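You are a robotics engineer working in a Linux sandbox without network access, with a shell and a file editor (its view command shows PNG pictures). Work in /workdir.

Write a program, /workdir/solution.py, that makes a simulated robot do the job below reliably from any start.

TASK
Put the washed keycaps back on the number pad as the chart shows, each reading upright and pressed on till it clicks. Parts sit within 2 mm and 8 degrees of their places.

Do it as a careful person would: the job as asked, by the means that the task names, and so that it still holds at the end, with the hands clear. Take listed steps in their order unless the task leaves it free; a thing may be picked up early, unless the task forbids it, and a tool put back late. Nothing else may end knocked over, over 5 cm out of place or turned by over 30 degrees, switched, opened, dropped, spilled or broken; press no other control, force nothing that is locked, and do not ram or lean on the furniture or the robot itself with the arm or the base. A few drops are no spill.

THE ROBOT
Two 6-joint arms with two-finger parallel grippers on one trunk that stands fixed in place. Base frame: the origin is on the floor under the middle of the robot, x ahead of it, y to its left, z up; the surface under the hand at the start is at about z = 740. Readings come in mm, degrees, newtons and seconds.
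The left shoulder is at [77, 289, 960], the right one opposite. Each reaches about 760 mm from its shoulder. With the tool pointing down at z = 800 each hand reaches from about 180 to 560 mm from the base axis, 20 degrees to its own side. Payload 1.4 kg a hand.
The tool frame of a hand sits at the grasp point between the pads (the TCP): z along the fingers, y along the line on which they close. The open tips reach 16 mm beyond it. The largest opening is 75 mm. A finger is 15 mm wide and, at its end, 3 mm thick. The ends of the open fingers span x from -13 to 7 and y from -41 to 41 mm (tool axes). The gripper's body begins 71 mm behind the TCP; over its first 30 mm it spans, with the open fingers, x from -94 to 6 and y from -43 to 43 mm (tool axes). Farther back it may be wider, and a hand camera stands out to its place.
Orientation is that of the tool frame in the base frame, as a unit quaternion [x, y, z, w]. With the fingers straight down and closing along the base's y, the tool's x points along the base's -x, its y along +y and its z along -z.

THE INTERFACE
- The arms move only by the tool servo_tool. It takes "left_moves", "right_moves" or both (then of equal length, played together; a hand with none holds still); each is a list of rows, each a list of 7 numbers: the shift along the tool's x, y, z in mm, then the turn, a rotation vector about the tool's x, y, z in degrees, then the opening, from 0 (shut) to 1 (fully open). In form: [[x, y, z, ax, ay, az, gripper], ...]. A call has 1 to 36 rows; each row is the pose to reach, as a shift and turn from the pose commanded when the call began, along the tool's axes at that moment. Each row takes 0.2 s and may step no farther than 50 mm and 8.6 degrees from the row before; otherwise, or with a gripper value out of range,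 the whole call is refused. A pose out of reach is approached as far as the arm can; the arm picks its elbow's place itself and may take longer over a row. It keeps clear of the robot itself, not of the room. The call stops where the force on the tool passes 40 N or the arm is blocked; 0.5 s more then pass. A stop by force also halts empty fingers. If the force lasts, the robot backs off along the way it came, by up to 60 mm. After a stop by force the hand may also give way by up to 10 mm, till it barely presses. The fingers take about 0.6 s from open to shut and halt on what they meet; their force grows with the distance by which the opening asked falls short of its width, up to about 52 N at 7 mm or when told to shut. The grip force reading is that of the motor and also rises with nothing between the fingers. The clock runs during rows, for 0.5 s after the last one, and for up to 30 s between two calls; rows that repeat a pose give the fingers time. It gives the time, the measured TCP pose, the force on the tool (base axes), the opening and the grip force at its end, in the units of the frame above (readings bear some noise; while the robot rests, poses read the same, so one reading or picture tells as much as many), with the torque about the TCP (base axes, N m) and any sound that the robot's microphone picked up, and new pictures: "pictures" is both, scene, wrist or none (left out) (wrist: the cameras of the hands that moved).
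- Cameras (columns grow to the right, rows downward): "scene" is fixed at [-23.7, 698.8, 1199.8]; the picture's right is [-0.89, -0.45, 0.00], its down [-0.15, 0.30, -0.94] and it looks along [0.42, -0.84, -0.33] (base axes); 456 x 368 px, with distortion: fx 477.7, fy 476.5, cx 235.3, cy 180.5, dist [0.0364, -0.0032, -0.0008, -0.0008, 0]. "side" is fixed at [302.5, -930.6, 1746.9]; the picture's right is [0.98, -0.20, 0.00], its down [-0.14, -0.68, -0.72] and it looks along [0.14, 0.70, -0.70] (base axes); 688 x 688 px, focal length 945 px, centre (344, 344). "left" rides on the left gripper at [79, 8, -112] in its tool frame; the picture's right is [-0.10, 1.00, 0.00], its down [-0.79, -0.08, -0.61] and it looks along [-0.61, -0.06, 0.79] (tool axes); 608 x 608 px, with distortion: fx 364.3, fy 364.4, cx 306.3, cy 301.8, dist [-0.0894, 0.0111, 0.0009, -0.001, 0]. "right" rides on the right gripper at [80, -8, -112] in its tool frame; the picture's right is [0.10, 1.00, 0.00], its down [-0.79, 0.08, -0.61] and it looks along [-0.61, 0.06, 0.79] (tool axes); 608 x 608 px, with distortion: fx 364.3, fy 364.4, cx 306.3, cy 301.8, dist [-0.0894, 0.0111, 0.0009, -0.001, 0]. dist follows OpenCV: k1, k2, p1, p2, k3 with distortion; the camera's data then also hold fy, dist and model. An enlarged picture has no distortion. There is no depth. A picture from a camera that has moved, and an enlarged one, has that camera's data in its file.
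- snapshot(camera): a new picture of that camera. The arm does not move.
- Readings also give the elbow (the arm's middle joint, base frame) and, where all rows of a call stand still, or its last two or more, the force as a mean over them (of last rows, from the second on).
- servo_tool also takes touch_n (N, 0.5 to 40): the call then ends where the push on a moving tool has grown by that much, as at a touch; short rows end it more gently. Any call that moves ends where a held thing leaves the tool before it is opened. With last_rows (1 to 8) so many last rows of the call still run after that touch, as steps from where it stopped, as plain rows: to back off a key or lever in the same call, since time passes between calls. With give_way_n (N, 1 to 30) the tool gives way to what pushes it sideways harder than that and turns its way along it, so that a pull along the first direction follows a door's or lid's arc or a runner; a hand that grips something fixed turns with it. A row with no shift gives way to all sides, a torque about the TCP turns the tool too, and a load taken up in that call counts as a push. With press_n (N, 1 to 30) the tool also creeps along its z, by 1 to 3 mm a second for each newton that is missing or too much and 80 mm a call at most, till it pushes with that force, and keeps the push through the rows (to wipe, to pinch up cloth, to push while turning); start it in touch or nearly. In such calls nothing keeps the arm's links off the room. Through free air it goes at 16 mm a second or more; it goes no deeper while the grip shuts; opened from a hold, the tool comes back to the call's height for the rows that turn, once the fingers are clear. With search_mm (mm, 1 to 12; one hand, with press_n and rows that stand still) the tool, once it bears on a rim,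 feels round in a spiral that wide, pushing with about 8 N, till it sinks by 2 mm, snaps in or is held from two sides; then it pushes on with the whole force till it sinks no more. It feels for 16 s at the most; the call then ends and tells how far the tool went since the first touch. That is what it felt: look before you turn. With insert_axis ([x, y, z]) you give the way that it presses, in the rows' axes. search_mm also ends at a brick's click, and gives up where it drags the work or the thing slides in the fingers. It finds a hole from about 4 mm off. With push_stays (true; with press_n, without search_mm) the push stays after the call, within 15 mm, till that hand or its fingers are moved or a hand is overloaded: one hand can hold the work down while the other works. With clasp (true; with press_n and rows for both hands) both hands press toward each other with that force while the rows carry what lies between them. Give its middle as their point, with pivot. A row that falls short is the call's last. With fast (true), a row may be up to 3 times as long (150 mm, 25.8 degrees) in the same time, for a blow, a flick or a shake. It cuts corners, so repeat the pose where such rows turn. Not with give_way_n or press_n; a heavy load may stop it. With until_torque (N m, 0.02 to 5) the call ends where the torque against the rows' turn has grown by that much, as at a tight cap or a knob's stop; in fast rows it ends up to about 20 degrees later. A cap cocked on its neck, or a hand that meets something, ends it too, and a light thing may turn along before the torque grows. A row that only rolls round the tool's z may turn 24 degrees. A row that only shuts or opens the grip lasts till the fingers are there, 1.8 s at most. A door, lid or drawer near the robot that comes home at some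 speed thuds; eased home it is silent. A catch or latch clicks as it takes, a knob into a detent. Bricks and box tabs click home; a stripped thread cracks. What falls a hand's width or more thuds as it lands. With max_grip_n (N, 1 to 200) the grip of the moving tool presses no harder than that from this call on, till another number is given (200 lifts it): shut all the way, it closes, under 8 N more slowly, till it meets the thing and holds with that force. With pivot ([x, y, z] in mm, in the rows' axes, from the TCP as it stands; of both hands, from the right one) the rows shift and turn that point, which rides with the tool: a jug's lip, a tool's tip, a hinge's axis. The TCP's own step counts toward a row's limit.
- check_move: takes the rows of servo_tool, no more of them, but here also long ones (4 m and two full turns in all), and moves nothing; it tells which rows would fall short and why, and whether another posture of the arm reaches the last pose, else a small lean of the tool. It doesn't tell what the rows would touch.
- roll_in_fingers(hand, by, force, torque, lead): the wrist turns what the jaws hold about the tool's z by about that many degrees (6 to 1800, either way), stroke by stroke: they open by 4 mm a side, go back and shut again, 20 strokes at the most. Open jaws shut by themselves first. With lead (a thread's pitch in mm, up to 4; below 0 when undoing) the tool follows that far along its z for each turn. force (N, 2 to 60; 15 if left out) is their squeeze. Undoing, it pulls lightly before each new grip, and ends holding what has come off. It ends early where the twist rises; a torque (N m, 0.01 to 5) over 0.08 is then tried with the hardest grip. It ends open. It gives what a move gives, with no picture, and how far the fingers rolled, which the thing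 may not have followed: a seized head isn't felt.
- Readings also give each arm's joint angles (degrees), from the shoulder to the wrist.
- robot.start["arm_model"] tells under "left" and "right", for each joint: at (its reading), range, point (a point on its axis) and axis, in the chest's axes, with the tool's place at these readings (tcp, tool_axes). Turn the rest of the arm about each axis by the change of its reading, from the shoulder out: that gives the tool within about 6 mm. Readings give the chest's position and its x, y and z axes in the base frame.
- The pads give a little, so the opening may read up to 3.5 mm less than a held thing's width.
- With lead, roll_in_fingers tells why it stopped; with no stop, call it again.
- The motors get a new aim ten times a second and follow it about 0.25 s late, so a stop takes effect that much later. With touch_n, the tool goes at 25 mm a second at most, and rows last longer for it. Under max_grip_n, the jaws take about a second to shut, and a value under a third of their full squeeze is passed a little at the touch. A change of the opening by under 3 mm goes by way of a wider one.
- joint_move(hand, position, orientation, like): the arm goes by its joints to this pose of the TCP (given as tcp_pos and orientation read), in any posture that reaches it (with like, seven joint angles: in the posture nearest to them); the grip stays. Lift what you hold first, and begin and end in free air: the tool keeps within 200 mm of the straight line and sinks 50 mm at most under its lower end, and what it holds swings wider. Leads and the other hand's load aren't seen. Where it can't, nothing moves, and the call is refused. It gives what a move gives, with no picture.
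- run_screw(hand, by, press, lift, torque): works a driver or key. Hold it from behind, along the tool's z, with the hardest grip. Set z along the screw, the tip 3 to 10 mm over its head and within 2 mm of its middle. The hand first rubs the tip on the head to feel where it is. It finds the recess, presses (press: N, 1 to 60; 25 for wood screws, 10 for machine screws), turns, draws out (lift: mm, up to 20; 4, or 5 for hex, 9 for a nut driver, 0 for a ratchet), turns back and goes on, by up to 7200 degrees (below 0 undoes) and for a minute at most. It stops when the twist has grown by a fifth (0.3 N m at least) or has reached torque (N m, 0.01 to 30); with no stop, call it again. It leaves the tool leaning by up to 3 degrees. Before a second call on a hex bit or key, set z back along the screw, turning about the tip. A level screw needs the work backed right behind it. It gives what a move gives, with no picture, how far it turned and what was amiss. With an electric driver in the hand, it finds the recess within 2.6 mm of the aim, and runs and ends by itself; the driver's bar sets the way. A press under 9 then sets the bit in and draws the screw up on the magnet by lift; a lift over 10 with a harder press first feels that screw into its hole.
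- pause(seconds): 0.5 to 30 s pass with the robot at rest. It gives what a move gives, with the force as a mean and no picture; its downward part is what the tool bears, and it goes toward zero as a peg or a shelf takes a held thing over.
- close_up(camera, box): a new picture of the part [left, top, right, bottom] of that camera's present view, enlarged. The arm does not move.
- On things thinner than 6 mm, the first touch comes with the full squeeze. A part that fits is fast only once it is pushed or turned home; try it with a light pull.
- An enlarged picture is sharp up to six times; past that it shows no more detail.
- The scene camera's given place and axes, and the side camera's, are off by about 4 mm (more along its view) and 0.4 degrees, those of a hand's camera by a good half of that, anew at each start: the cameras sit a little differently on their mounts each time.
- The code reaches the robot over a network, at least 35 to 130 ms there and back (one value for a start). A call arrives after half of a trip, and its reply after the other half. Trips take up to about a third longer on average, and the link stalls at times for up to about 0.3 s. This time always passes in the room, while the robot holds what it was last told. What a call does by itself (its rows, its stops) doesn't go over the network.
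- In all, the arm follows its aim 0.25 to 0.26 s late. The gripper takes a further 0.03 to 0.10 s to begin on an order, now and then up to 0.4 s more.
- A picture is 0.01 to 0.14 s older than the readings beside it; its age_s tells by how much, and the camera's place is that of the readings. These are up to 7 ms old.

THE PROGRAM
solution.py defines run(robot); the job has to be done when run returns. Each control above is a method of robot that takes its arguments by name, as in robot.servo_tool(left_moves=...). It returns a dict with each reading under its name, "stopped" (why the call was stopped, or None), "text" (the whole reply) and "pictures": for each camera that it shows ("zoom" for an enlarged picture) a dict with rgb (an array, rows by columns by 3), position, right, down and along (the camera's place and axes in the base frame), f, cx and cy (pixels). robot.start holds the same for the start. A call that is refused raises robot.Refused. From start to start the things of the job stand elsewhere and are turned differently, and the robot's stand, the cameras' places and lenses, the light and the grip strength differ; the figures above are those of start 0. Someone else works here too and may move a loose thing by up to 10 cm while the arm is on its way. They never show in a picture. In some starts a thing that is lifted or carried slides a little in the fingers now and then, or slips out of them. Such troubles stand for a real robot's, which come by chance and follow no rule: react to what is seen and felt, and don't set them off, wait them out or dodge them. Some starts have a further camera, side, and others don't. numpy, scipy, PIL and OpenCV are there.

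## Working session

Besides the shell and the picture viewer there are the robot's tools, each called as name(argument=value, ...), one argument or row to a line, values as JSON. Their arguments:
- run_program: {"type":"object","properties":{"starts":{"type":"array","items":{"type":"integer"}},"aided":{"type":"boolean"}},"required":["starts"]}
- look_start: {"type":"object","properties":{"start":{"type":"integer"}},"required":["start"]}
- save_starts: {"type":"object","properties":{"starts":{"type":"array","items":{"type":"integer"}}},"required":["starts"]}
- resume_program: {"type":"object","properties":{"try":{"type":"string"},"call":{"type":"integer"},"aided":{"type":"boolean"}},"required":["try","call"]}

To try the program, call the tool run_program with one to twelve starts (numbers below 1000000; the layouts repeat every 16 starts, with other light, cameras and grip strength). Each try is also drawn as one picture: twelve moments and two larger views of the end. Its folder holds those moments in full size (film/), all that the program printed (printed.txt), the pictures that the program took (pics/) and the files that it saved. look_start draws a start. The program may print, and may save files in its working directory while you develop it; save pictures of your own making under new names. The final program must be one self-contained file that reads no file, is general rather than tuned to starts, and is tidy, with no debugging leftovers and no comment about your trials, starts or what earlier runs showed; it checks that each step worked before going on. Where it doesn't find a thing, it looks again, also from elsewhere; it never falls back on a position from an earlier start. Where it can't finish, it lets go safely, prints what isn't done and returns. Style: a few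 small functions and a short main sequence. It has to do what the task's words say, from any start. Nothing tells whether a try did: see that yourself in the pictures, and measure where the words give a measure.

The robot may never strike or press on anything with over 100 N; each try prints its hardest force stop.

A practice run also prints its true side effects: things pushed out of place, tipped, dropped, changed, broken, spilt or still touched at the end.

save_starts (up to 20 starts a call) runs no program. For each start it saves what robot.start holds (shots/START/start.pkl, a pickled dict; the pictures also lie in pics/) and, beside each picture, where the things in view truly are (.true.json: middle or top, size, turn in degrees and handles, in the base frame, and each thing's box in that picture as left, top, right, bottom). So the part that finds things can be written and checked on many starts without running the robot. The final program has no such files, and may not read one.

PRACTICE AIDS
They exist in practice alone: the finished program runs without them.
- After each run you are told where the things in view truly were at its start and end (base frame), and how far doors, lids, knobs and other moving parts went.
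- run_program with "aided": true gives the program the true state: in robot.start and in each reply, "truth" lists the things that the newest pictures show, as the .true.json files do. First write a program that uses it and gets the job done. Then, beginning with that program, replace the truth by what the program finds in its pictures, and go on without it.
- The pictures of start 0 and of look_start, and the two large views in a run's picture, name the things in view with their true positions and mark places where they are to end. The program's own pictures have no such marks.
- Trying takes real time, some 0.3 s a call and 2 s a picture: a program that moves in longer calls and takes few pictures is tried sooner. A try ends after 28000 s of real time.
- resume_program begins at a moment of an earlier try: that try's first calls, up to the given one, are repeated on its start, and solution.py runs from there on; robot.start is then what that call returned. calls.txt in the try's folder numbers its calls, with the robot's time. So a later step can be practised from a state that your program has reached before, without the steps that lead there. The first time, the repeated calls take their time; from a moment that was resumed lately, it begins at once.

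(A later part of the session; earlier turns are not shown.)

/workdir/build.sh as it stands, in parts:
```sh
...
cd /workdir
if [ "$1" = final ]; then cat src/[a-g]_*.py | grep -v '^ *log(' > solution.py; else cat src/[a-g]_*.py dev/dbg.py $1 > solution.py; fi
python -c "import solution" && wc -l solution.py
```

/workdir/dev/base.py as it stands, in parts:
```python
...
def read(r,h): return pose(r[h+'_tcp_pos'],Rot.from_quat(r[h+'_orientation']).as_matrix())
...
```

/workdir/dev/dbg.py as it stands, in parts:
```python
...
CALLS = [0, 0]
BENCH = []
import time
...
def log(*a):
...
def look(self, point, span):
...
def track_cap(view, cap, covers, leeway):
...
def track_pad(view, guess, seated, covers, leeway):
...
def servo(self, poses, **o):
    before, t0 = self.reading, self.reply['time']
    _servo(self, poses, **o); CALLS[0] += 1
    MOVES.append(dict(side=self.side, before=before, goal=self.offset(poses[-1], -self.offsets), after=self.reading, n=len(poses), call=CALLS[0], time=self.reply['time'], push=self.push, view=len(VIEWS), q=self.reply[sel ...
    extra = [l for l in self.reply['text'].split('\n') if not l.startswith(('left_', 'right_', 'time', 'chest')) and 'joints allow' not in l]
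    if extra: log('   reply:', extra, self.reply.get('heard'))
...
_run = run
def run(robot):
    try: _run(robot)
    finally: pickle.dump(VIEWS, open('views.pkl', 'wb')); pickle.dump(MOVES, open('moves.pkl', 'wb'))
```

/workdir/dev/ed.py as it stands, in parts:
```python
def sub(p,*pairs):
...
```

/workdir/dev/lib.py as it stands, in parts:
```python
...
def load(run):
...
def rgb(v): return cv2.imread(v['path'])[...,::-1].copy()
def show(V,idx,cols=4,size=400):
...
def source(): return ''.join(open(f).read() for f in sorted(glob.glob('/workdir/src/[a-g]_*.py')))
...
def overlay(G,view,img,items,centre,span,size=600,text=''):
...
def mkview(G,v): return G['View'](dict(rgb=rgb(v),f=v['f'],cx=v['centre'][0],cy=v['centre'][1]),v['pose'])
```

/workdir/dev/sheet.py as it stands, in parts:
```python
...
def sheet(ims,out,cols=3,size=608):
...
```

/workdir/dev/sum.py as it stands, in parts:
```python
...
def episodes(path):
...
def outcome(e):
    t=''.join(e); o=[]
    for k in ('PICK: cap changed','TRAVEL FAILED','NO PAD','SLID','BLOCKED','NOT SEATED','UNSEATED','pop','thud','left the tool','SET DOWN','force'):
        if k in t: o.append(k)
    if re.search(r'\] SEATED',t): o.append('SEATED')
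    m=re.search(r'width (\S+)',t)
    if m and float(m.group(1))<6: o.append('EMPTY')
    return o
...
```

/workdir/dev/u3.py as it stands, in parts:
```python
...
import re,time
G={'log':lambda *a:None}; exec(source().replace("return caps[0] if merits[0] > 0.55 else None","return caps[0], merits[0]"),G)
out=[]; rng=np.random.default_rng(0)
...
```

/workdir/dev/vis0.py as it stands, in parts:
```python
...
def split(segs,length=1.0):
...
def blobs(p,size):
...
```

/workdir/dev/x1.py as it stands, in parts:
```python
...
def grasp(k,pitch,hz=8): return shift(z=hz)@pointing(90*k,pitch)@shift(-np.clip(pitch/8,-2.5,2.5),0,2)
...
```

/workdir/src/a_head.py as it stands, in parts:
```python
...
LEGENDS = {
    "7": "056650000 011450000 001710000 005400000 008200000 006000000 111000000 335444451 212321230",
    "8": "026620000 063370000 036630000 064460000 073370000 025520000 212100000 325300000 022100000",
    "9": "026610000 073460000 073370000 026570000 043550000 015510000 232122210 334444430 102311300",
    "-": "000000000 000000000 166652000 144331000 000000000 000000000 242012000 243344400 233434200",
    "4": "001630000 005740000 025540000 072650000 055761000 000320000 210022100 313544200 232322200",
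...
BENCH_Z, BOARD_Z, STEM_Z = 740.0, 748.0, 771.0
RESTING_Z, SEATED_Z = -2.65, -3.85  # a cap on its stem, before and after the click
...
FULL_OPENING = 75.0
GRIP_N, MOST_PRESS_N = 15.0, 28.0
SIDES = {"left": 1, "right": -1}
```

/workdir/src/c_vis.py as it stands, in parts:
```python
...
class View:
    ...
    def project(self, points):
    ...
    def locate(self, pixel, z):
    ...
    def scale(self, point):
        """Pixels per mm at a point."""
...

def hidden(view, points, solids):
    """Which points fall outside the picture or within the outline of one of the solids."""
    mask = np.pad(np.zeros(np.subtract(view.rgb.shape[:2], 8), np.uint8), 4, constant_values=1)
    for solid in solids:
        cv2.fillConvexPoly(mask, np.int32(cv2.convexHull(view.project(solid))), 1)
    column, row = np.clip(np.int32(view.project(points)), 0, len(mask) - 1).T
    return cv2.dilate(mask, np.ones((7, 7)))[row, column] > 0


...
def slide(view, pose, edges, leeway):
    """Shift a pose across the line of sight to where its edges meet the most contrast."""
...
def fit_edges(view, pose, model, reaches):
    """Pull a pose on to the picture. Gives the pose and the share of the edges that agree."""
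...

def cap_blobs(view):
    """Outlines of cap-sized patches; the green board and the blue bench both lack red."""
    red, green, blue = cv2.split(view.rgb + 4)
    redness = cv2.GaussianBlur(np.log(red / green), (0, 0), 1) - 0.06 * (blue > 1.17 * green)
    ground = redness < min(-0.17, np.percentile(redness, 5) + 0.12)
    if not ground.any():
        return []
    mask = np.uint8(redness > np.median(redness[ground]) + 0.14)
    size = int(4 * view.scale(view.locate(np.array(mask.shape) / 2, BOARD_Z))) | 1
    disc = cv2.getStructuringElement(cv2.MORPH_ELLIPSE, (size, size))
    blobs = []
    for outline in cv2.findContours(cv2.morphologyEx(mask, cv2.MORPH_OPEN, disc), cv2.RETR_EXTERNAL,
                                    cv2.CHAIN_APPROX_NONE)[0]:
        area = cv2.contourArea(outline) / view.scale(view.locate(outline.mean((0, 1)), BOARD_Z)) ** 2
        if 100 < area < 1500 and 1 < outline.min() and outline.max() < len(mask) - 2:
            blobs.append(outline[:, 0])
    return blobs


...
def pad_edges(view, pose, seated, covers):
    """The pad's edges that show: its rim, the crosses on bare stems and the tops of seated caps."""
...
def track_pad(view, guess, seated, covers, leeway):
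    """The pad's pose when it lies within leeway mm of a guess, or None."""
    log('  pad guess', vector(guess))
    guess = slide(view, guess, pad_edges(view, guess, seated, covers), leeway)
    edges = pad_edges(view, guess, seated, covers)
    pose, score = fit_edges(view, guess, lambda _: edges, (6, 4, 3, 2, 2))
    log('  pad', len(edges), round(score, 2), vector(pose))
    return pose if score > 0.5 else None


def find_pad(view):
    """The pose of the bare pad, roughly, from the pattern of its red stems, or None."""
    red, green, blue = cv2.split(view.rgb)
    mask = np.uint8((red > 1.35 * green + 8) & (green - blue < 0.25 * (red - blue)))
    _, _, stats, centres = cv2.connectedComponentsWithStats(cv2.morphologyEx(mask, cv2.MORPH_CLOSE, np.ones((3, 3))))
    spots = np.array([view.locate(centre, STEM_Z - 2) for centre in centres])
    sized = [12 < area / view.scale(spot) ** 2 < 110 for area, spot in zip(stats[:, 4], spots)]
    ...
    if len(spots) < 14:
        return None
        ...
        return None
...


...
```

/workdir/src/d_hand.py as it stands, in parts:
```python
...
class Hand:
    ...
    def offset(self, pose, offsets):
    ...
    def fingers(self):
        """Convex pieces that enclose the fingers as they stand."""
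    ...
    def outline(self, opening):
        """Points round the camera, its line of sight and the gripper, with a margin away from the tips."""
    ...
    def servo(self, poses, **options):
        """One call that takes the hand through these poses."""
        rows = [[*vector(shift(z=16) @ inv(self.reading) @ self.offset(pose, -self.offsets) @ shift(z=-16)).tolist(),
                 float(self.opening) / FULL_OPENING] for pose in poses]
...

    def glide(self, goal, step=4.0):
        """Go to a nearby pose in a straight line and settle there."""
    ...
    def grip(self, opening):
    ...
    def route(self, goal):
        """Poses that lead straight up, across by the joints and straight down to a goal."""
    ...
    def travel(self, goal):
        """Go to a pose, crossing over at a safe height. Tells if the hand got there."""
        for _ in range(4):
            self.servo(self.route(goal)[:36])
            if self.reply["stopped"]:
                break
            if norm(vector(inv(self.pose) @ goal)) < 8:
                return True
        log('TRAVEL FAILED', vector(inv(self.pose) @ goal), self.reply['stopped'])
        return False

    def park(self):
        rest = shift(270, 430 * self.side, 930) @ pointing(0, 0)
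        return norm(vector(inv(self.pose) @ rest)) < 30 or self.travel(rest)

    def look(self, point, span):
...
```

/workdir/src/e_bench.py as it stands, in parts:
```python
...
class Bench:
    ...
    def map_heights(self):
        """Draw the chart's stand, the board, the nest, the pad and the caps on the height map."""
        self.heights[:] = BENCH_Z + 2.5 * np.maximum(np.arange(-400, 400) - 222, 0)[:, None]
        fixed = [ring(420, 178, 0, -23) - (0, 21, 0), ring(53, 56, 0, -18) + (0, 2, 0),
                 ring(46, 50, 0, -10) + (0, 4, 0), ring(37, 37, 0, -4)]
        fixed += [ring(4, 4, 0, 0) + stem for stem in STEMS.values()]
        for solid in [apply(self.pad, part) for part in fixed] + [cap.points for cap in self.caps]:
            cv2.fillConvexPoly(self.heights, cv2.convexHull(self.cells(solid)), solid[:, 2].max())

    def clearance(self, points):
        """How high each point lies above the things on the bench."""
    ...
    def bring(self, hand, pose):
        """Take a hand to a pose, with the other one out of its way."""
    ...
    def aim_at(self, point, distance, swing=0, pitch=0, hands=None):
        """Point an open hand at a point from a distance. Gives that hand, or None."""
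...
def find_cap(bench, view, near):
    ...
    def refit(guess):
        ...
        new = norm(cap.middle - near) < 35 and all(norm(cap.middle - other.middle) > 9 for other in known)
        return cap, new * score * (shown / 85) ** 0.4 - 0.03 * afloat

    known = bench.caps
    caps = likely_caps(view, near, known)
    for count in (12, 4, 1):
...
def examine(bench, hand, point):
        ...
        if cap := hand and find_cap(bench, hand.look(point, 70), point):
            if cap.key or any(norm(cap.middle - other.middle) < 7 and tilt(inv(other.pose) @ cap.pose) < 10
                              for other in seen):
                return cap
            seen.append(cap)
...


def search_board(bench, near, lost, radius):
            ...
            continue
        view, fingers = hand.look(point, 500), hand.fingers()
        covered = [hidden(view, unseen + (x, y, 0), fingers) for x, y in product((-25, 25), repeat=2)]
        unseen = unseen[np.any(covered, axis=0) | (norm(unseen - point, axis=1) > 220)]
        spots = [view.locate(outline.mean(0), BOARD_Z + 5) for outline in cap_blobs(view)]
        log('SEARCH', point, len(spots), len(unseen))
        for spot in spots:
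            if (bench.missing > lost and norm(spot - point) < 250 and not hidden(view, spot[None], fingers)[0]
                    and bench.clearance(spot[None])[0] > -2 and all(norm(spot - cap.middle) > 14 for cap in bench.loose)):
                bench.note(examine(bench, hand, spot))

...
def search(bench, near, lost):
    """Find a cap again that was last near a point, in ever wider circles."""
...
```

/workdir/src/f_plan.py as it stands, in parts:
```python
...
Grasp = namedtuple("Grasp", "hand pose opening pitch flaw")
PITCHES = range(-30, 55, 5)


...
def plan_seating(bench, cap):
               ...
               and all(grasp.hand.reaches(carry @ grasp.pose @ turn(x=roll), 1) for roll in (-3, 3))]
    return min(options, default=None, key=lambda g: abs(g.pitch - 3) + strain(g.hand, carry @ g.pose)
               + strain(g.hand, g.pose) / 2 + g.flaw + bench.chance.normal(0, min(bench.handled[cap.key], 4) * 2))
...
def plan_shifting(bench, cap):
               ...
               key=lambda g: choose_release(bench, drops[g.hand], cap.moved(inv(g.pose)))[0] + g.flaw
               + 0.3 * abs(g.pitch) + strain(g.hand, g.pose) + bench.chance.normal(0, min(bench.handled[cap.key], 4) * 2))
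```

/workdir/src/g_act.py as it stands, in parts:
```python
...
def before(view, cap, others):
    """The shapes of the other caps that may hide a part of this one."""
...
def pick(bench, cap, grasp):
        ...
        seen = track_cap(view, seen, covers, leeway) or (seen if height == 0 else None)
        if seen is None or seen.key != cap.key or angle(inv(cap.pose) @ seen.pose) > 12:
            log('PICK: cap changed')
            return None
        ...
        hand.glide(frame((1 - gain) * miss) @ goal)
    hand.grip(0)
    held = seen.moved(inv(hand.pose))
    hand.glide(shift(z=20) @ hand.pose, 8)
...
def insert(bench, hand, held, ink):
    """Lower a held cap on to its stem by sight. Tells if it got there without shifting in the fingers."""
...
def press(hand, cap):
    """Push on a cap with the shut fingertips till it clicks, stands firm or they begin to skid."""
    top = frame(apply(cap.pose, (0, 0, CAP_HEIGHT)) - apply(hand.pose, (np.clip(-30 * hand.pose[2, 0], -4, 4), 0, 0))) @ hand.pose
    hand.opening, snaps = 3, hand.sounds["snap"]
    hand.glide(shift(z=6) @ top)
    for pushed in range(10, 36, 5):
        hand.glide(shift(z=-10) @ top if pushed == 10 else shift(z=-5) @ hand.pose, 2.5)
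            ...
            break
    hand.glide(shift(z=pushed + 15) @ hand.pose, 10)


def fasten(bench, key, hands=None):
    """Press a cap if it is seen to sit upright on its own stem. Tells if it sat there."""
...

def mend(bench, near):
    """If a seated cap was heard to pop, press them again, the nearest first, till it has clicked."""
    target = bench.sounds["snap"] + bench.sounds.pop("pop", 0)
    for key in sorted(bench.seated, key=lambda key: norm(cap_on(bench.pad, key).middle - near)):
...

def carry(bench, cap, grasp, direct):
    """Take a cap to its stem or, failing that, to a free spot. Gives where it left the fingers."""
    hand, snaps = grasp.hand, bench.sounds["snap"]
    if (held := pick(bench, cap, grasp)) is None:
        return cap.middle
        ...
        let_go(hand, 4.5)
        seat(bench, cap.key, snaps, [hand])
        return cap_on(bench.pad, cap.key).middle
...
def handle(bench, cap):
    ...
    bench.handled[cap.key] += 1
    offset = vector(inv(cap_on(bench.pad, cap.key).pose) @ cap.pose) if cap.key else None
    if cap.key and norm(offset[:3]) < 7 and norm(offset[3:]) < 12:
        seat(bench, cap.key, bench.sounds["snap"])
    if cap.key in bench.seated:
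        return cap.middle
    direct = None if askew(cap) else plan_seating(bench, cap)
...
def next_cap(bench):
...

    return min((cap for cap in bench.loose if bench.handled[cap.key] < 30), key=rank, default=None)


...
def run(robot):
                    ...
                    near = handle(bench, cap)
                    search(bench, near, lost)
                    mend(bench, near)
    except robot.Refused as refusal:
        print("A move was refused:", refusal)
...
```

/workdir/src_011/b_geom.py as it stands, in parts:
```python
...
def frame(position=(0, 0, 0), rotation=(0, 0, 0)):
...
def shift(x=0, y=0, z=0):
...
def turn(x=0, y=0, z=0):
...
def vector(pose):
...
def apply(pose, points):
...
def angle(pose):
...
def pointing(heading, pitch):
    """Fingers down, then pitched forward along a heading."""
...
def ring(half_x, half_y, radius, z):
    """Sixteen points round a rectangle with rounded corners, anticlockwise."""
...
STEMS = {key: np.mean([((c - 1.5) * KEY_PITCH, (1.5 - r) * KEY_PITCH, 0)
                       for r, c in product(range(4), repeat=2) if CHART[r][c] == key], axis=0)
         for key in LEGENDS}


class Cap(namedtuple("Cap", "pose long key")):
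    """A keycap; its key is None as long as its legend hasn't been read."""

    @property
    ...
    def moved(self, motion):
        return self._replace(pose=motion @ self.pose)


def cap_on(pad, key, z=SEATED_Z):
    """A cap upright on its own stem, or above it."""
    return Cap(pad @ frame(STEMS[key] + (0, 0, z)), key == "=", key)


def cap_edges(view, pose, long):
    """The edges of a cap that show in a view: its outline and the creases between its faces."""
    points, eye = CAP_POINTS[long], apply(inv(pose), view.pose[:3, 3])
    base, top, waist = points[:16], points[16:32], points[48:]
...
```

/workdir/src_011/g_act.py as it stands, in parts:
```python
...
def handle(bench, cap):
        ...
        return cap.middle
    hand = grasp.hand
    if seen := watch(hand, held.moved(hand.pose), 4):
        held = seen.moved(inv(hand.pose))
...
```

View /workdir/v/a.png

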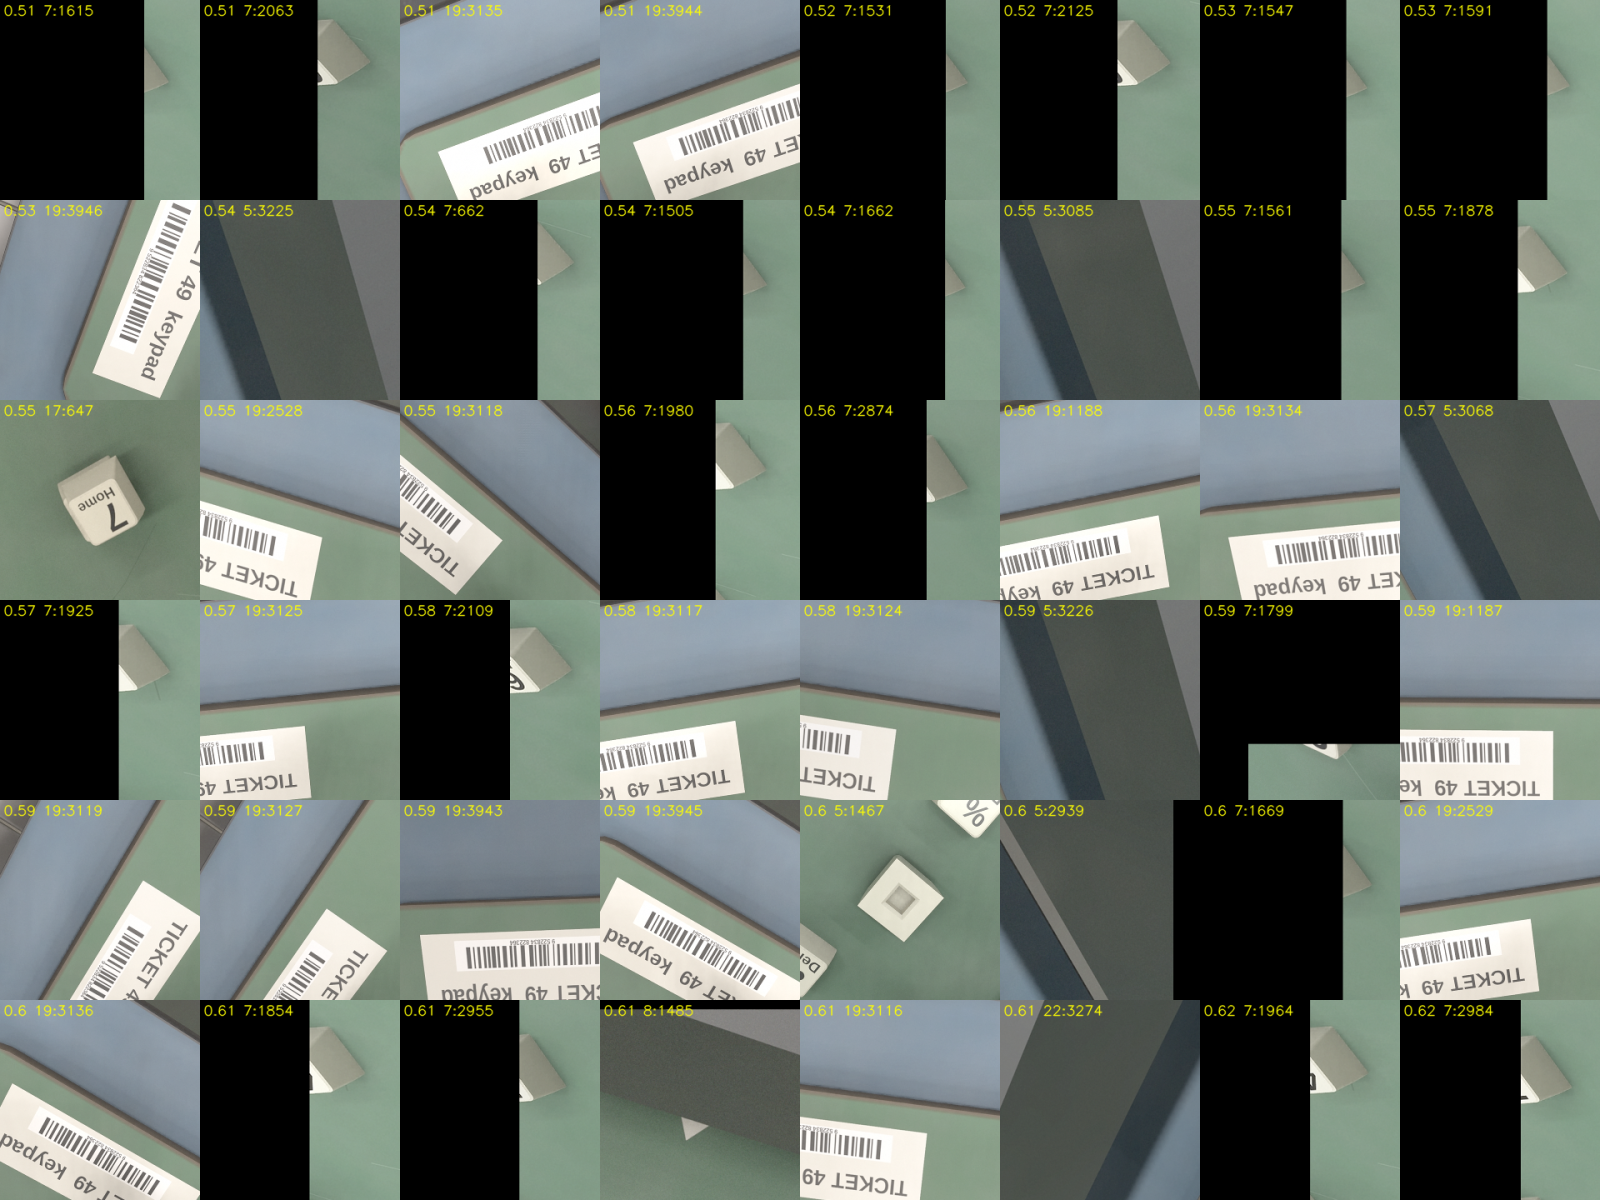

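```bash
cd /workdir && cat > dev/u6.py <<'E'
import sys,pickle; sys.path.insert(0,'dev')
from sum import *
import numpy as np
from collections import defaultdict
S=defaultdict(Counter)
for run in sorted(glob.glob('/workdir/runs/'+sys.argv[1]+'*')):
    eps=episodes(run+'/log.txt')
    for n,e in enumerate(eps[:-1]):
        if 'shift' not in e[0] or 'array' not in e[0]: continue
        t=''.join(e); m=re.search(r'\[(\d+)/(\d+)\]   width (\S+)',t)
        if not m: continue
        err=np.array([l.split('err')[1].strip()[1:-1].split() for l in e if ' err ' in l][-1],float)
        sc=[float(l.split()[3]) for l in e if l.split()[1]=='cap']
        if abs(err).max()>2.5 or sc[0]<0.68: continue
        _,pitch,flaw=map(float,re.findall(r'array\(\[(.*?)\]',e[0])[0].split(','))
        tilt=int(re.search(r'\] (\d+) shift',e[0]).group(1)); cls='up' if tilt<10 else 'lean' if tilt<70 else 'side' if tilt<110 else 'odd' if tilt<165 else 'down'
        k='lift' if float(m.group(3))<6 else 'way' if 'left the tool' in t else 'ok'
        if k=='ok':
            sd=re.search(r'SET DOWN \[(.*?)\] pitch (\S+) cap tilt (\S+)',t); p=np.array(sd.group(1).split(),float)
            f=[(np.array(a.split(','),float),int(b)) for a,b in re.findall(r'array\(\[(.*?)\]\), (\d+)\) (?:0\.[7-9]|1\.)',t.split('SET DOWN')[1])]
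            f=[b for a,b in f if np.linalg.norm((a-p)[:2])<35]
            k+=f'{round(float(sd.group(3))/10)*10}>{round(f[-1]/10)*10 if f else None}'
        S[cls,pitch,flaw>8][k]+=1
for k in sorted(S): print(k,dict(S[k]))
E
python dev/u6.py 012
```

```text
('down', -30.0, False) {'ok100>0': 1, 'ok100>100': 2, 'ok100>None': 1, 'ok90>100': 1}
('down', -20.0, False) {'ok110>180': 1}
('down', -10.0, False) {'ok120>100': 1}
('down', 35.0, False) {'ok120>None': 1}
('down', 40.0, False) {'ok110>100': 1}
('down', 45.0, False) {'ok100>100': 1, 'ok100>None': 1}
('down', 45.0, True) {'ok110>100': 1}
('down', 50.0, False) {'ok100>100': 4, 'ok100>0': 1, 'ok100>None': 1}
('lean', -10.0, False) {'ok0>0': 2, 'ok10>0': 1}
('lean', -5.0, False) {'lift': 2}
('lean', -5.0, True) {'ok40>100': 1}
('lean', 0.0, False) {'ok0>0': 3, 'ok20>0': 1, 'ok0>None': 1}
('lean', 10.0, False) {'ok0>0': 2, 'ok10>0': 1}
('lean', 15.0, False) {'ok0>0': 1, 'lift': 1, 'ok0>None': 2}
('lean', 20.0, False) {'ok0>0': 2}
('lean', 25.0, False) {'ok0>0': 1}
('lean', 30.0, False) {'ok0>0': 1, 'lift': 1, 'ok20>0': 1}
('lean', 35.0, False) {'ok20>0': 1, 'ok0>0': 3, 'ok30>0': 1}
('lean', 40.0, False) {'way': 1}
('lean', 45.0, False) {'ok0>0': 2}
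('odd', -25.0, False) {'ok70>100': 1}
('odd', 35.0, True) {'ok80>180': 1}
('odd', 45.0, False) {'ok80>100': 1}
('side', -30.0, False) {'ok20>0': 15, 'ok20>None': 1, 'way': 1}
('side', -25.0, False) {'ok30>0': 2, 'ok20>0': 2}
('side', -20.0, False) {'ok30>None': 1, 'ok30>0': 4}
('side', -20.0, True) {'ok30>0': 2}
('side', -15.0, False) {'ok30>0': 1, 'ok40>0': 1}
('side', -10.0, False) {'ok40>None': 1, 'ok40>0': 1}
('side', -10.0, True) {'ok40>0': 1}
('side', -5.0, False) {'ok40>None': 1, 'ok40>0': 2}
('side', 5.0, False) {'ok50>None': 1}
('side', 10.0, False) {'ok60>0': 1}
('side', 30.0, False) {'ok40>0': 1}
('side', 40.0, True) {'ok30>0': 2}
('side', 45.0, True) {'ok10>0': 1, 'ok20>0': 1}
('side', 50.0, False) {'ok20>None': 1, 'ok20>0': 1}
('side', 50.0, True) {'ok0>0': 1, 'lift': 1}
('up', -30.0, False) {'ok0>0': 1}
('up', -25.0, False) {'ok0>0': 1}
('up', -20.0, False) {'ok0>0': 3}
('up', -15.0, False) {'ok0>None': 1, 'ok0>0': 3, 'ok0>180': 1}
('up', -10.0, False) {'ok0>0': 9, 'ok0>None': 2, 'ok10>0': 2}
('up', -10.0, True) {'ok0>0': 1}
('up', -5.0, False) {'ok0>0': 19, 'lift': 8, 'ok10>0': 1, 'way': 1}
('up', -5.0, True) {'lift': 1, 'way': 1}
('up', 0.0, False) {'ok10>0': 3, 'ok0>None': 14, 'way': 2, 'ok0>0': 49, 'lift': 12, 'ok10>None': 2, 'ok0>100': 1, 'ok10>180': 1}
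('up', 0.0, True) {'way': 3, 'ok0>0': 1}
('up', 5.0, False) {'ok0>0': 36, 'ok0>20': 1, 'ok0>None': 3, 'lift': 1, 'way': 1, 'ok10>0': 2}
('up', 5.0, True) {'ok0>0': 1}
('up', 10.0, False) {'ok0>10': 1, 'ok0>None': 3, 'ok10>0': 4, 'ok0>0': 6}
('up', 10.0, True) {'lift': 1}
('up', 15.0, False) {'ok0>0': 11, 'ok0>10': 1}
('up', 20.0, False) {'way': 2, 'ok0>0': 2}
('up', 20.0, True) {'lift': 1}
('up', 25.0, False) {'ok10>0': 1, 'ok0>0': 3, 'ok0>None': 1, 'way': 1}
('up', 30.0, False) {'ok0>0': 1, 'ok0>100': 1}
('up', 30.0, True) {'ok10>0': 1, 'lift': 1, 'ok0>0': 1}
('up', 35.0, False) {'ok10>0': 1, 'ok0>0': 3}
('up', 40.0, False) {'ok0>0': 2}
('up', 50.0, True) {'lift': 4}
```

```bash
cd /workdir/dev && sed -n 116,178p ../runs/012_start18/log.txt | grep -v ' err ' | cut -c1-150; python -c "
from lib import *
V=load('012_start18'); show(V,[65,66,67,70,74,75,77,78,79,83,86,87],6,300)"
```

```text
[63/131] NO PAD
[63/131] SET DOWN [310.    80.   754.76] pitch 5.0 cap tilt 0.2658813555269603
[64/137] SEARCH [311.97  80.32 751.  ] 10 362
[65/138] find [441.1  139.02 753.  ] (None, array([426.42, 136.46, 753.21]), 180) 1.03
[66/140] find [441.1  139.02 753.  ] (None, array([426.03, 134.55, 752.79]), 180) 0.98
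[66/140] HANDLE None [426.03 134.55 752.79] 180 shift ('left', array([ 28., -30.,   0.]), array([ -9.,  64.,  54.,  81., -25., -53.]))
[67/142]   cap None 0.05 [11.91  0.36 -2.97] [ 1.49 -1.37  9.12]
[67/142] PICK: cap changed
[68/144] SEARCH [432.5  139.23 751.  ] 12 336
[69/145] find [415.61 190.91 753.  ] (None, array([414.73, 191.05, 752.29]), 179) 0.94
[70/147] find [415.61 190.91 753.  ] (None, array([414.94, 192.48, 752.28]), 180) 0.91
[70/147] HANDLE None [414.94 192.48 752.28] 180 shift ('left', array([ 28., -30.,   1.]), array([ -2.,  62.,  58.,  82., -22., -43.]))
[71/149]   cap None 0.7 [-3.47 -0.72  0.97] [0.36 0.15 0.19]
[72/151]   cap None 0.7 [0.33 0.21 0.12] [ 0.06 -0.29  0.02]
[73/153]   cap None 0.71 [ 0.04 -0.93 -0.08] [0.11 0.06 0.17]
[74/155]   cap None 0.72 [ 0.03 -0.49  0.5 ] [-0.1   0.06  0.04]
[74/157]   width 17.3
[75/158]   cap None 0.64 [-0.34 -0.24 -0.26] [-0.07  1.63  0.76]
[75/158]   held [ 0.83  0.01 -3.27]
[75/158] SET DOWN [310.    80.   756.75] pitch 50.0 cap tilt 98.82543641634561
[76/164] SEARCH [311.97  80.32 751.  ] 13 351
[77/165] find [311.27  74.25 753.  ] (None, array([309.05,  77.65, 753.34]), 0) 0.9
[78/167] find [311.27  74.25 753.  ] (None, array([308.29,  76.69, 752.98]), 0) 0.92
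[78/167] HANDLE None [308.29  76.69 752.98] 0 shift ('right', array([28.,  0.,  0.]), array([52., 57., 55., 68.,  0., 53.]))
[79/170]   cap None 0.74 [ 1.36 -0.1   1.8 ] [-0.29  0.14  0.37]
[80/172]   cap None 0.75 [ 0.06 -0.09 -0.08] [ 0.2  -0.04 -0.1 ]
[81/174]   cap None 0.67 [-0.59  0.51 -0.13] [ 0.24 -0.04 -0.02]
[82/176]   cap None 0.63 [ 0.94 -0.04 -0.12] [ 0.15 -0.16 -0.25]
[83/178]   cap None 0.64 [-0.19  0.14  0.16] [-0.21  0.03  0.06]
[83/181]   width 14.9
[84/182]   cap None 0.83 [-0.25 -0.1  -0.71] [ 3.83  0.05 -0.03]
[84/182]   held [ 1.5  -0.51  8.85]
[84/182] SET DOWN [ 320.   -120.    758.54] pitch 0.0 cap tilt 4.171634540773046
[85/188] SEARCH [ 310.07 -129.67  751.  ] 10 357
[86/189] find [ 323.8  -119.58  753.  ] (None, array([ 322.4 , -123.59,  753.24]), 0) 0.87
[87/191] find [ 323.8  -119.58  753.  ] (None, array([ 321.84, -122.44,  752.36]), 0) 0.88
[87/191] HANDLE None [ 321.84 -122.44  752.36] 0 shift ('left', array([28., 15.,  0.]), array([-58.,  59.,  50.,  63.,  12., -56.]))
[88/194]   cap None 0.65 [0.39 0.53 3.6 ] [-0.17 -0.03 -0.16]
[89/196]   cap None 0.71 [-0.29 -0.26  0.16] [-0.1  -0.07 -0.05]
[90/198]   cap None 0.69 [-0.22  0.18  0.01] [-0.03  0.14  0.02]
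[91/200]   cap None 0.69 [-0.32 -0.19  0.17] [ 0.09 -0.14 -0.1 ]
[91/202]   width 17.3
[92/203]   cap None 0.33 [-2.02 -2.29  1.57] [-10.35  -5.03  -8.3 ]
[92/203]   held [ 4.44 -0.02  5.75]
[92/203] SET DOWN [310.   80.  755.8] pitch 15.0 cap tilt 0.4546146349417025
[93/209] SEARCH [311.97  80.32 751.  ] 12 351
[94/210] find [ 321.49 -118.45  753.  ] ('8', array([ 322.52, -119.27,  752.79]), 0) 1.44
[94/210] HANDLE 8 [ 322.52 -119.27  752.79] 0 direct ('left', array([28.,  5.,  0.]), array([-55.,  66.,  37.,  74.,   4., -54.]))
[95/212]   cap 8 1.26 [-0.48 -3.66  3.58] [-0.48  0.23  0.05]
```

View /workdir/v/a.png

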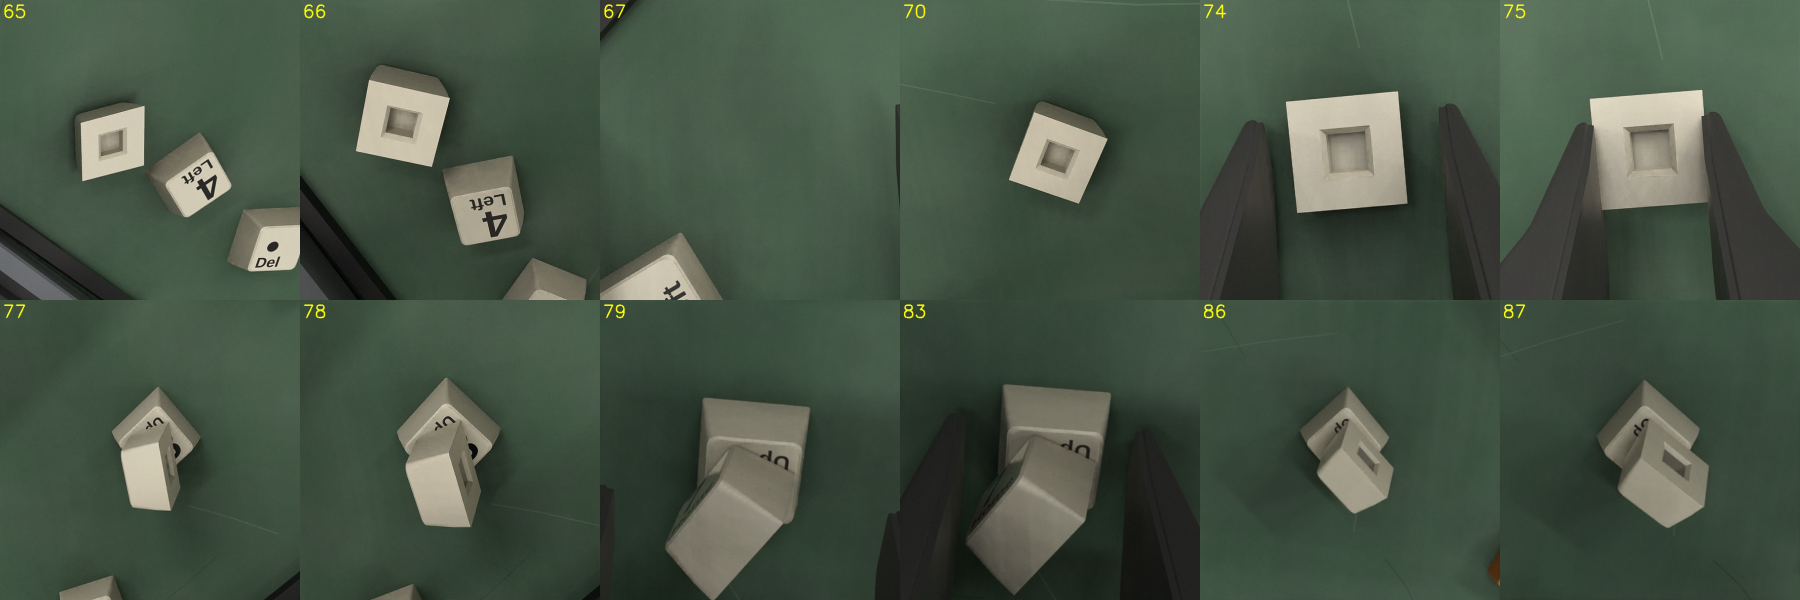

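```bash
cd /workdir && cp -r src src_012 && cat dev/ed.py && cd dev && python - <<'E'
from ed import sub
sub('a_',('''GRIP_N, MOST_PRESS_N = 15.0, 28.0
''','''GRIP_N, MOST_PRESS_N = 15.0, 28.0
MOST_TRIES, MOST_TRIES_IN_ALL = 16, 80
'''))
sub('b_',('''         for key in LEGENDS}
''','''         for key in LEGENDS}
# The tops of the board, and of the nest, the case, the switches and the stems, in the pad's frame.
BOARD = ring(420, 178, 0, -23) - (0, 21, 0)
PAD_PARTS = [ring(53, 56, 0, -18) + (0, 2, 0), ring(46, 50, 0, -10) + (0, 4, 0), ring(37, 37, 0, -4),
             *(ring(4, 4, 0, 0) + stem for stem in STEMS.values())]
'''),
('''        return self._replace(pose=motion @ self.pose)
''','''        return self._replace(pose=motion @ self.pose)

    def scaled(self, factor):
        return self.middle + factor * (self.points - self.middle)

    def matches(self, other, mm, degrees):
        """Whether two caps lie alike; one whose legend hasn't been read may read any way round."""
        unread = None in (self.key, other.key)
        twists = [angle(inv(self.pose @ turn(z=90 * k)) @ other.pose) for k in range(4 if unread else 1)]
        return (unread or self.key == other.key) and norm(self.middle - other.middle) < mm and min(twists) < degrees
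'''))
sub('c_',('''def hidden(view, points, solids):
    """Which points fall outside the picture or within the outline of one of the solids."""
    mask = np.pad(np.zeros(np.subtract(view.rgb.shape[:2], 8), np.uint8), 4, constant_values=1)
    for solid in solids:
        cv2.fillConvexPoly(mask, np.int32(cv2.convexHull(view.project(solid))), 1)
''','''def silhouette(view, solids):
    mask = np.zeros(view.rgb.shape[:2], np.uint8)
    for solid in solids:
        cv2.fillConvexPoly(mask, np.int32(cv2.convexHull(view.project(solid))), 1)
    return mask


def stem_red(view):
    red, green, blue = cv2.split(view.rgb)
    return np.uint8((red > 1.35 * green + 8) & (green - blue < 0.25 * (red - blue)))


def hidden(view, points, solids):
    """Which points fall outside the picture or within the outline of one of the solids."""
    mask = np.pad(silhouette(view, solids)[4:-4, 4:-4], 4, constant_values=1)
'''),
('''def cap_blobs(view):
    """Outlines of cap-sized patches; the green board and the blue bench both lack red."""''','''def cap_spots(view, known):
    """Where cap-sized patches lie, apart from known solids; the board and the bench both lack red."""'''),
('''    mask = np.uint8(redness > np.median(redness[ground]) + 0.14)
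''','''    mask = np.uint8(redness > np.median(redness[ground]) + 0.14) & ~silhouette(view, known)
'''),
('''    blobs = []
''','''    spots = []
'''),
('''        area = cv2.contourArea(outline) / view.scale(view.locate(outline.mean((0, 1)), BOARD_Z)) ** 2
        if 100 < area < 1500 and 1 < outline.min() and outline.max() < len(mask) - 2:
            blobs.append(outline[:, 0])
    return blobs
''','''        spot = view.locate(outline.mean((0, 1)), BOARD_Z + 5)
        whole = 1 < outline.min() and outline.max() < len(mask) - 2
        if whole and 80 < cv2.contourArea(outline) / view.scale(spot) ** 2 < 1500:
            spots.append(spot)
    return spots
'''),
('''    guess = slide(view, guess, pad_edges(view, guess, seated, covers), leeway)
    edges = pad_edges(view, guess, seated, covers)
    pose, score = fit_edges(view, guess, lambda _: edges, (6, 4, 3, 2, 2))
    log('  pad', len(edges), round(score, 2), vector(pose))
    return pose if score > 0.5 else None
''','''    for pose in (guess, guess @ turn(z=3), guess @ turn(z=-3)):
        pose = slide(view, pose, pad_edges(view, pose, seated, covers), leeway)
        edges = pad_edges(view, pose, seated, covers)
        pose, score = fit_edges(view, pose, lambda _: edges, (6, 6, 4, 3, 2, 2))
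        log('  pad', len(edges), round(score, 2), vector(pose))
        if score > 0.5:
            return pose
    return None
'''),
('''    red, green, blue = cv2.split(view.rgb)
    mask = np.uint8((red > 1.35 * green + 8) & (green - blue < 0.25 * (red - blue)))
    _, _, stats, centres = cv2.connectedComponentsWithStats(cv2.morphologyEx(mask, cv2.MORPH_CLOSE, np.ones((3, 3))))
''','''    mask = cv2.morphologyEx(stem_red(view), cv2.MORPH_CLOSE, np.ones((3, 3)))
    _, _, stats, centres = cv2.connectedComponentsWithStats(mask)
'''))
sub('d_',('''        """One call that takes the hand through these poses."""
''','''        """One call that takes the hand through these poses; empty fingers close at full speed."""
        if self.opening:
            options.setdefault("max_grip_n", 200)
'''),
('''        for _ in range(4):
            self.servo(self.route(goal)[:36])
            if self.reply["stopped"]:
                break
            if norm(vector(inv(self.pose) @ goal)) < 8:
                return True
''','''        for _ in range(5):
            if norm(vector(inv(self.pose) @ goal)) < 8:
                return True
            self.servo(self.route(goal)[:36])
            if self.reply["stopped"]:
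                break
'''),
('''        rest = shift(270, 430 * self.side, 930) @ pointing(0, 0)
        return norm(vector(inv(self.pose) @ rest)) < 30 or self.travel(rest)
''','''        return self.travel(shift(270, 430 * self.side, 930) @ pointing(0, 0))
'''))
sub('e_',('''        fixed = [ring(420, 178, 0, -23) - (0, 21, 0), ring(53, 56, 0, -18) + (0, 2, 0),
                 ring(46, 50, 0, -10) + (0, 4, 0), ring(37, 37, 0, -4)]
        fixed += [ring(4, 4, 0, 0) + stem for stem in STEMS.values()]
        for solid in [apply(self.pad, part) for part in fixed] + [cap.points for cap in self.caps]:
''','''        for solid in [apply(self.pad, part) for part in (BOARD, *PAD_PARTS)] + [cap.points for cap in self.caps]:
'''),
('''        return cap, new * score * (shown / 85) ** 0.4 - 0.03 * afloat

    known = bench.caps
''','''        stems_within = 0 if cap.long else cv2.mean(stems, silhouette(view, [cap.scaled(0.85)]))[0]
        return cap, new * score * (shown / 85) ** 0.4 - 0.03 * afloat - stems_within

    known, stems = bench.caps, stem_red(view)
'''),
('merits[0] > 0.55','merits[0] > 0.68'),
('''            if cap.key or any(norm(cap.middle - other.middle) < 7 and tilt(inv(other.pose) @ cap.pose) < 10
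                              for other in seen):
''','''            if cap.key or any(cap.matches(other, 7, 12) for other in seen):
'''),
('''        view, fingers = hand.look(point, 500), hand.fingers()
''','''        view, lookout, fingers = hand.look(point, 500), hand.pose, hand.fingers()
'''),
('''        spots = [view.locate(outline.mean(0), BOARD_Z + 5) for outline in cap_blobs(view)]
''','''        spots = cap_spots(view, [apply(bench.pad, np.vstack(PAD_PARTS))] + [cap.scaled(1.3) for cap in bench.caps])
'''),
('''            if (bench.missing > lost and norm(spot - point) < 250 and not hidden(view, spot[None], fingers)[0]
                    and bench.clearance(spot[None])[0] > -2 and all(norm(spot - cap.middle) > 14 for cap in bench.loose)):
''','''            if norm(spot - point) < 250 and not hidden(view, spot[None], fingers)[0] and bench.bring(hand, lookout):
'''))
sub('f_',('''PITCHES = range(-30, 55, 5)
''','''PITCHES = [*range(-30, -5, 5), *range(5, 55, 5)]  # fingers that stand square to a cap hold it badly
'''),('abs(g.pitch - 3)','abs(g.pitch - 11)'),('0.3 * abs(g.pitch)','0.3 * abs(g.pitch - 11)'))
sub('g_',('''        if seen is None or seen.key != cap.key or angle(inv(cap.pose) @ seen.pose) > 12:
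''','''        if seen is None or not seen.matches(cap, 15, 12):
'''),
('''    hand.grip(0)
''','''    if norm(miss) > 4:
        log('PICK: blocked')
        return None
    hand.grip(0)
'''),
('''    """Push on a cap with the shut fingertips till it clicks, stands firm or they begin to skid."""
''','''    """Push on a cap with the shut fingertips till it clicks or they skid. Tells if it stood firm."""
'''),
('''    hand.glide(shift(z=6) @ top)
''','''    hand.glide(shift(z=12) @ top)
    hand.glide(shift(z=5) @ top)
    if hand.width > 6:
        return False
'''),
('''    hand.glide(shift(z=pushed + 15) @ hand.pose, 10)
''','''    firm = hand.push > MOST_PRESS_N
    hand.glide(shift(z=pushed + 15) @ hand.pose, 10)
    return firm
'''),
('''    hand, snaps = grasp.hand, bench.sounds["snap"]
''','''    hand = grasp.hand
'''),
('seat(bench, cap.key, snaps, [hand])','seat(bench, cap.key, [hand])'),
('''    offset = vector(inv(cap_on(bench.pad, cap.key).pose) @ cap.pose) if cap.key else None
    if cap.key and norm(offset[:3]) < 7 and norm(offset[3:]) < 12:
        seat(bench, cap.key, bench.sounds["snap"])
    if cap.key in bench.seated:
''','''    if cap.key and cap.matches(cap_on(bench.pad, cap.key), 7, 12) and seat(bench, cap.key):
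'''),
('// 10,','// 4,'),
('''    return min((cap for cap in bench.loose if bench.handled[cap.key] < 30), key=rank, default=None)
''','''    hopeful = [cap for cap in bench.loose if bench.handled[cap.key] < MOST_TRIES]
    return min(hopeful, key=rank, default=None) if bench.handled.total() < MOST_TRIES_IN_ALL else None
'''))
s=open('../src/g_act.py').read()
a,b=s.index('def fasten'),s.index('def carry')
s=s[:a]+'''def fasten(bench, key, hands):
    """Press a cap if it is seen to sit upright on its own stem. Tells if it is fast then."""
    expected, snaps = cap_on(bench.pad, key).middle, bench.sounds["snap"]
    for swing in (0, 40, -40):
        if not (hand := bench.aim_at(expected, 35, swing, hands=hands)):
            continue
        view = hand.look(expected, 95)
        if (pad := track_pad(view, bench.pad, bench.seated | {key}, hand.fingers(), 6)) is None:
            continue
        place, others = cap_on(pad, key, RESTING_Z), [cap_on(pad, other) for other in bench.seated]
        cap = track_cap(view, place, hand.fingers() + before(view, place, others), 2)
        if cap and cap.matches(place, 4, 12):
            was_fast = press(hand, place) and cap.matches(cap_on(pad, key), 2, 6)
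            return was_fast or bench.sounds["snap"] > snaps
    return False


def seat(bench, key, hands=None):
    """Press a cap on and note the outcome. Tells if it is seated."""
    bench.seated.discard(key)
    if fasten(bench, key, hands):
        bench.seated.add(key)
    log('SEATED' if key in bench.seated else 'NOT SEATED', key)
    bench.map_heights()
    return key in bench.seated


def mend(bench, near):
    """If seated caps were heard to pop, press them again, the nearest first, till those are found."""
    due = bench.sounds.pop("pop", 0) + bench.sounds["snap"] - len(bench.seated)
    for key in sorted(bench.seated, key=lambda key: norm(cap_on(bench.pad, key).middle - near)):
        if bench.sounds["snap"] - len(bench.seated) < due:
            seat(bench, key)


'''+s[b:]
s=s.replace('''                    search(bench, near, lost)
                    mend(bench, near)
''','''                    mend(bench, near)
                    search(bench, near, lost)
''')
open('../src/g_act.py','w').write(s)
E
cd .. && python - <<'E'
s=open('dev/dbg.py').read()
s=s.replace("    before, t0 = self.reading","    if CALLS[0] > LIMIT: raise SystemError('budget')\n    before, t0 = self.reading").replace("BENCH = []","BENCH = []; LIMIT = 1100")
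s=s.replace("    try: _run(robot)\n","    try: _run(robot)\n    except SystemError: print('BUDGET')\n")
open('dev/dbg.py','w').write(s)
E
sed -i "s/'PICK: cap changed','TRAVEL/'PICK: cap changed','PICK: blocked','TRAVEL/" dev/sum.py; python --version; ./build.sh; cat dev/t6.py
```

```text
def sub(p,*pairs):
    import glob
    p=glob.glob('/workdir/src/'+p+'*')[0] if '/' not in p else p
    s=open(p).read()
    for a,b in pairs:
        assert s.count(a)==1,(p,s.count(a),a)
        s=s.replace(a,b)
    open(p,'w').write(s)
Python 3.13.15
1115 solution.py
from lib import *
import time,types
exec(source())
for s in map(int,sys.argv[1:]):
    T=truth(s);b=Bench(types.SimpleNamespace(start=pickle.load(open(f'/workdir/shots/{s}/start.pkl','rb'))))
    B=T.get('green work board') or T['number pad'];b.pad=frame((*B['centre'][:2],771),(0,0,B['yaw']))@shift(y=21.5 if 'board' in B['name'] else -3.5)
    for n,t in T.items():
        if 'keycap' in n:
            b.loose.append(Cap(frame(t['centre'],-t['tilt']*b.pad[:3,0])@turn(z=t['yaw'])@shift(z=-5.5),'enter' in n,NAMES[n.split()[0]] if t['tilt']<60 else None))
    print('=====',s,b.pad[:2,3],len(b.loose));out=''
    for cap in list(b.loose):
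        b.forget(cap);t0=time.time();g=None if askew(cap) else plan_seating(b,cap)
        if g: out+=f' {cap.key}{g.hand.name[0]}{g.pitch}'
        else:
            g=plan_shifting(b,cap)
            if g:
                held=cap.moved(inv(g.pose));r=choose_release(b,releases(b,g.hand,35),held)[1]
                c2=held.moved(r);g2=None if askew(c2) else plan_seating(b,c2)
            print('  shift',cap.key,cap.middle,round(tilt(cap.pose)),g and (g.hand.name,g.pitch,round(g.flaw),joints(g.hand.side,g.pose).round(),r[:2,3],round(180-tilt(r)),round(tilt(c2.pose)),g2 and g2.pitch),round(time.time()-t0,1))
        b.note(cap)
    print(out)
```

```bash
cd /workdir/dev && cat > u7.py <<'E'
from lib import *
import re
G={'log':lambda *a:None}; exec(source(),G); globals().update({k:G[k] for k in ('apply','PAD_PARTS','Cap','cap_on','cap_spots','hidden')})
ims=[]
for s in '5 7 8 14 17 18 19 22'.split():
    run='012_start'+s; V=load(run); S=[(i,v) for i,v in enumerate(V) if v['span']==500][:14]; out=[]
    for i,v in S:
        view=mkview(G,v); caps=[Cap(*c) for c in v['loose']]+[cap_on(v['pad'],k) for k in v['seated']]
        sp=cap_spots(view,[apply(v['pad'],np.vstack(PAD_PARTS))]+[c.scaled(1.3) for c in caps])
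        sp=[p for p in sp if np.linalg.norm(p-v['point'])<250 and not hidden(view,p[None],v['fingers'])[0]]
        out.append(f'{len(sp)}/{15-len(caps)}')
        if len(caps)>=14 and len(sp)>1: ims+=[overlay(G,view,rgb(v),[],p,70,160,f'{s}:{i}') for p in sp]
    print(s,out)
sheet(ims[:60],'/workdir/v/a.png',10,160)
E
(python t6.py 5 6 7 8 10 14 > t6.out &) ; python u7.py; sleep 20; cat t6.out
```

```text
5 ['9/15', '4/6', '1/2', '1/1', '0/1', '2/1', '1/1', '1/1', '2/1', '1/1', '1/2', '1/2', '1/2', '1/2']
7 ['10/15', '8/9', '1/1', '0/1', '0/1', '1/1', '1/1', '1/1', '2/1', '0/1', '0/1', '0/1', '0/1', '0/1']
8 ['12/15', '6/8', '1/2', '1/1', '1/1', '2/1', '1/1', '1/1', '1/1', '1/2', '1/3', '1/3', '2/3', '2/3']
14 ['10/15', '6/10', '1/4', '1/3', '2/2', '1/1', '1/1', '1/1', '1/1', '1/1', '1/1', '1/1', '1/1', '1/1']
17 ['8/15', '4/7', '0/3', '1/3', '2/2', '1/1', '0/1', '0/1', '0/1', '0/1', '0/1', '0/1', '0/1', '0/1']
18 ['10/15', '4/5', '1/2', '2/2', '2/1', '2/1', '1/1', '1/1', '2/1', '2/1', '2/1', '1/1', '1/1', '1/1']
19 ['10/15', '2/5', '0/3', '1/3', '3/3', '2/1', '2/2', '2/2', '1/2', '1/3', '3/4', '1/4', '3/4', '2/4']
22 ['9/15', '4/6', '1/2', '0/1', '1/1', '1/1', '1/1', '1/1', '2/2', '1/2', '0/2', '2/2', '1/2', '1/2']
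```

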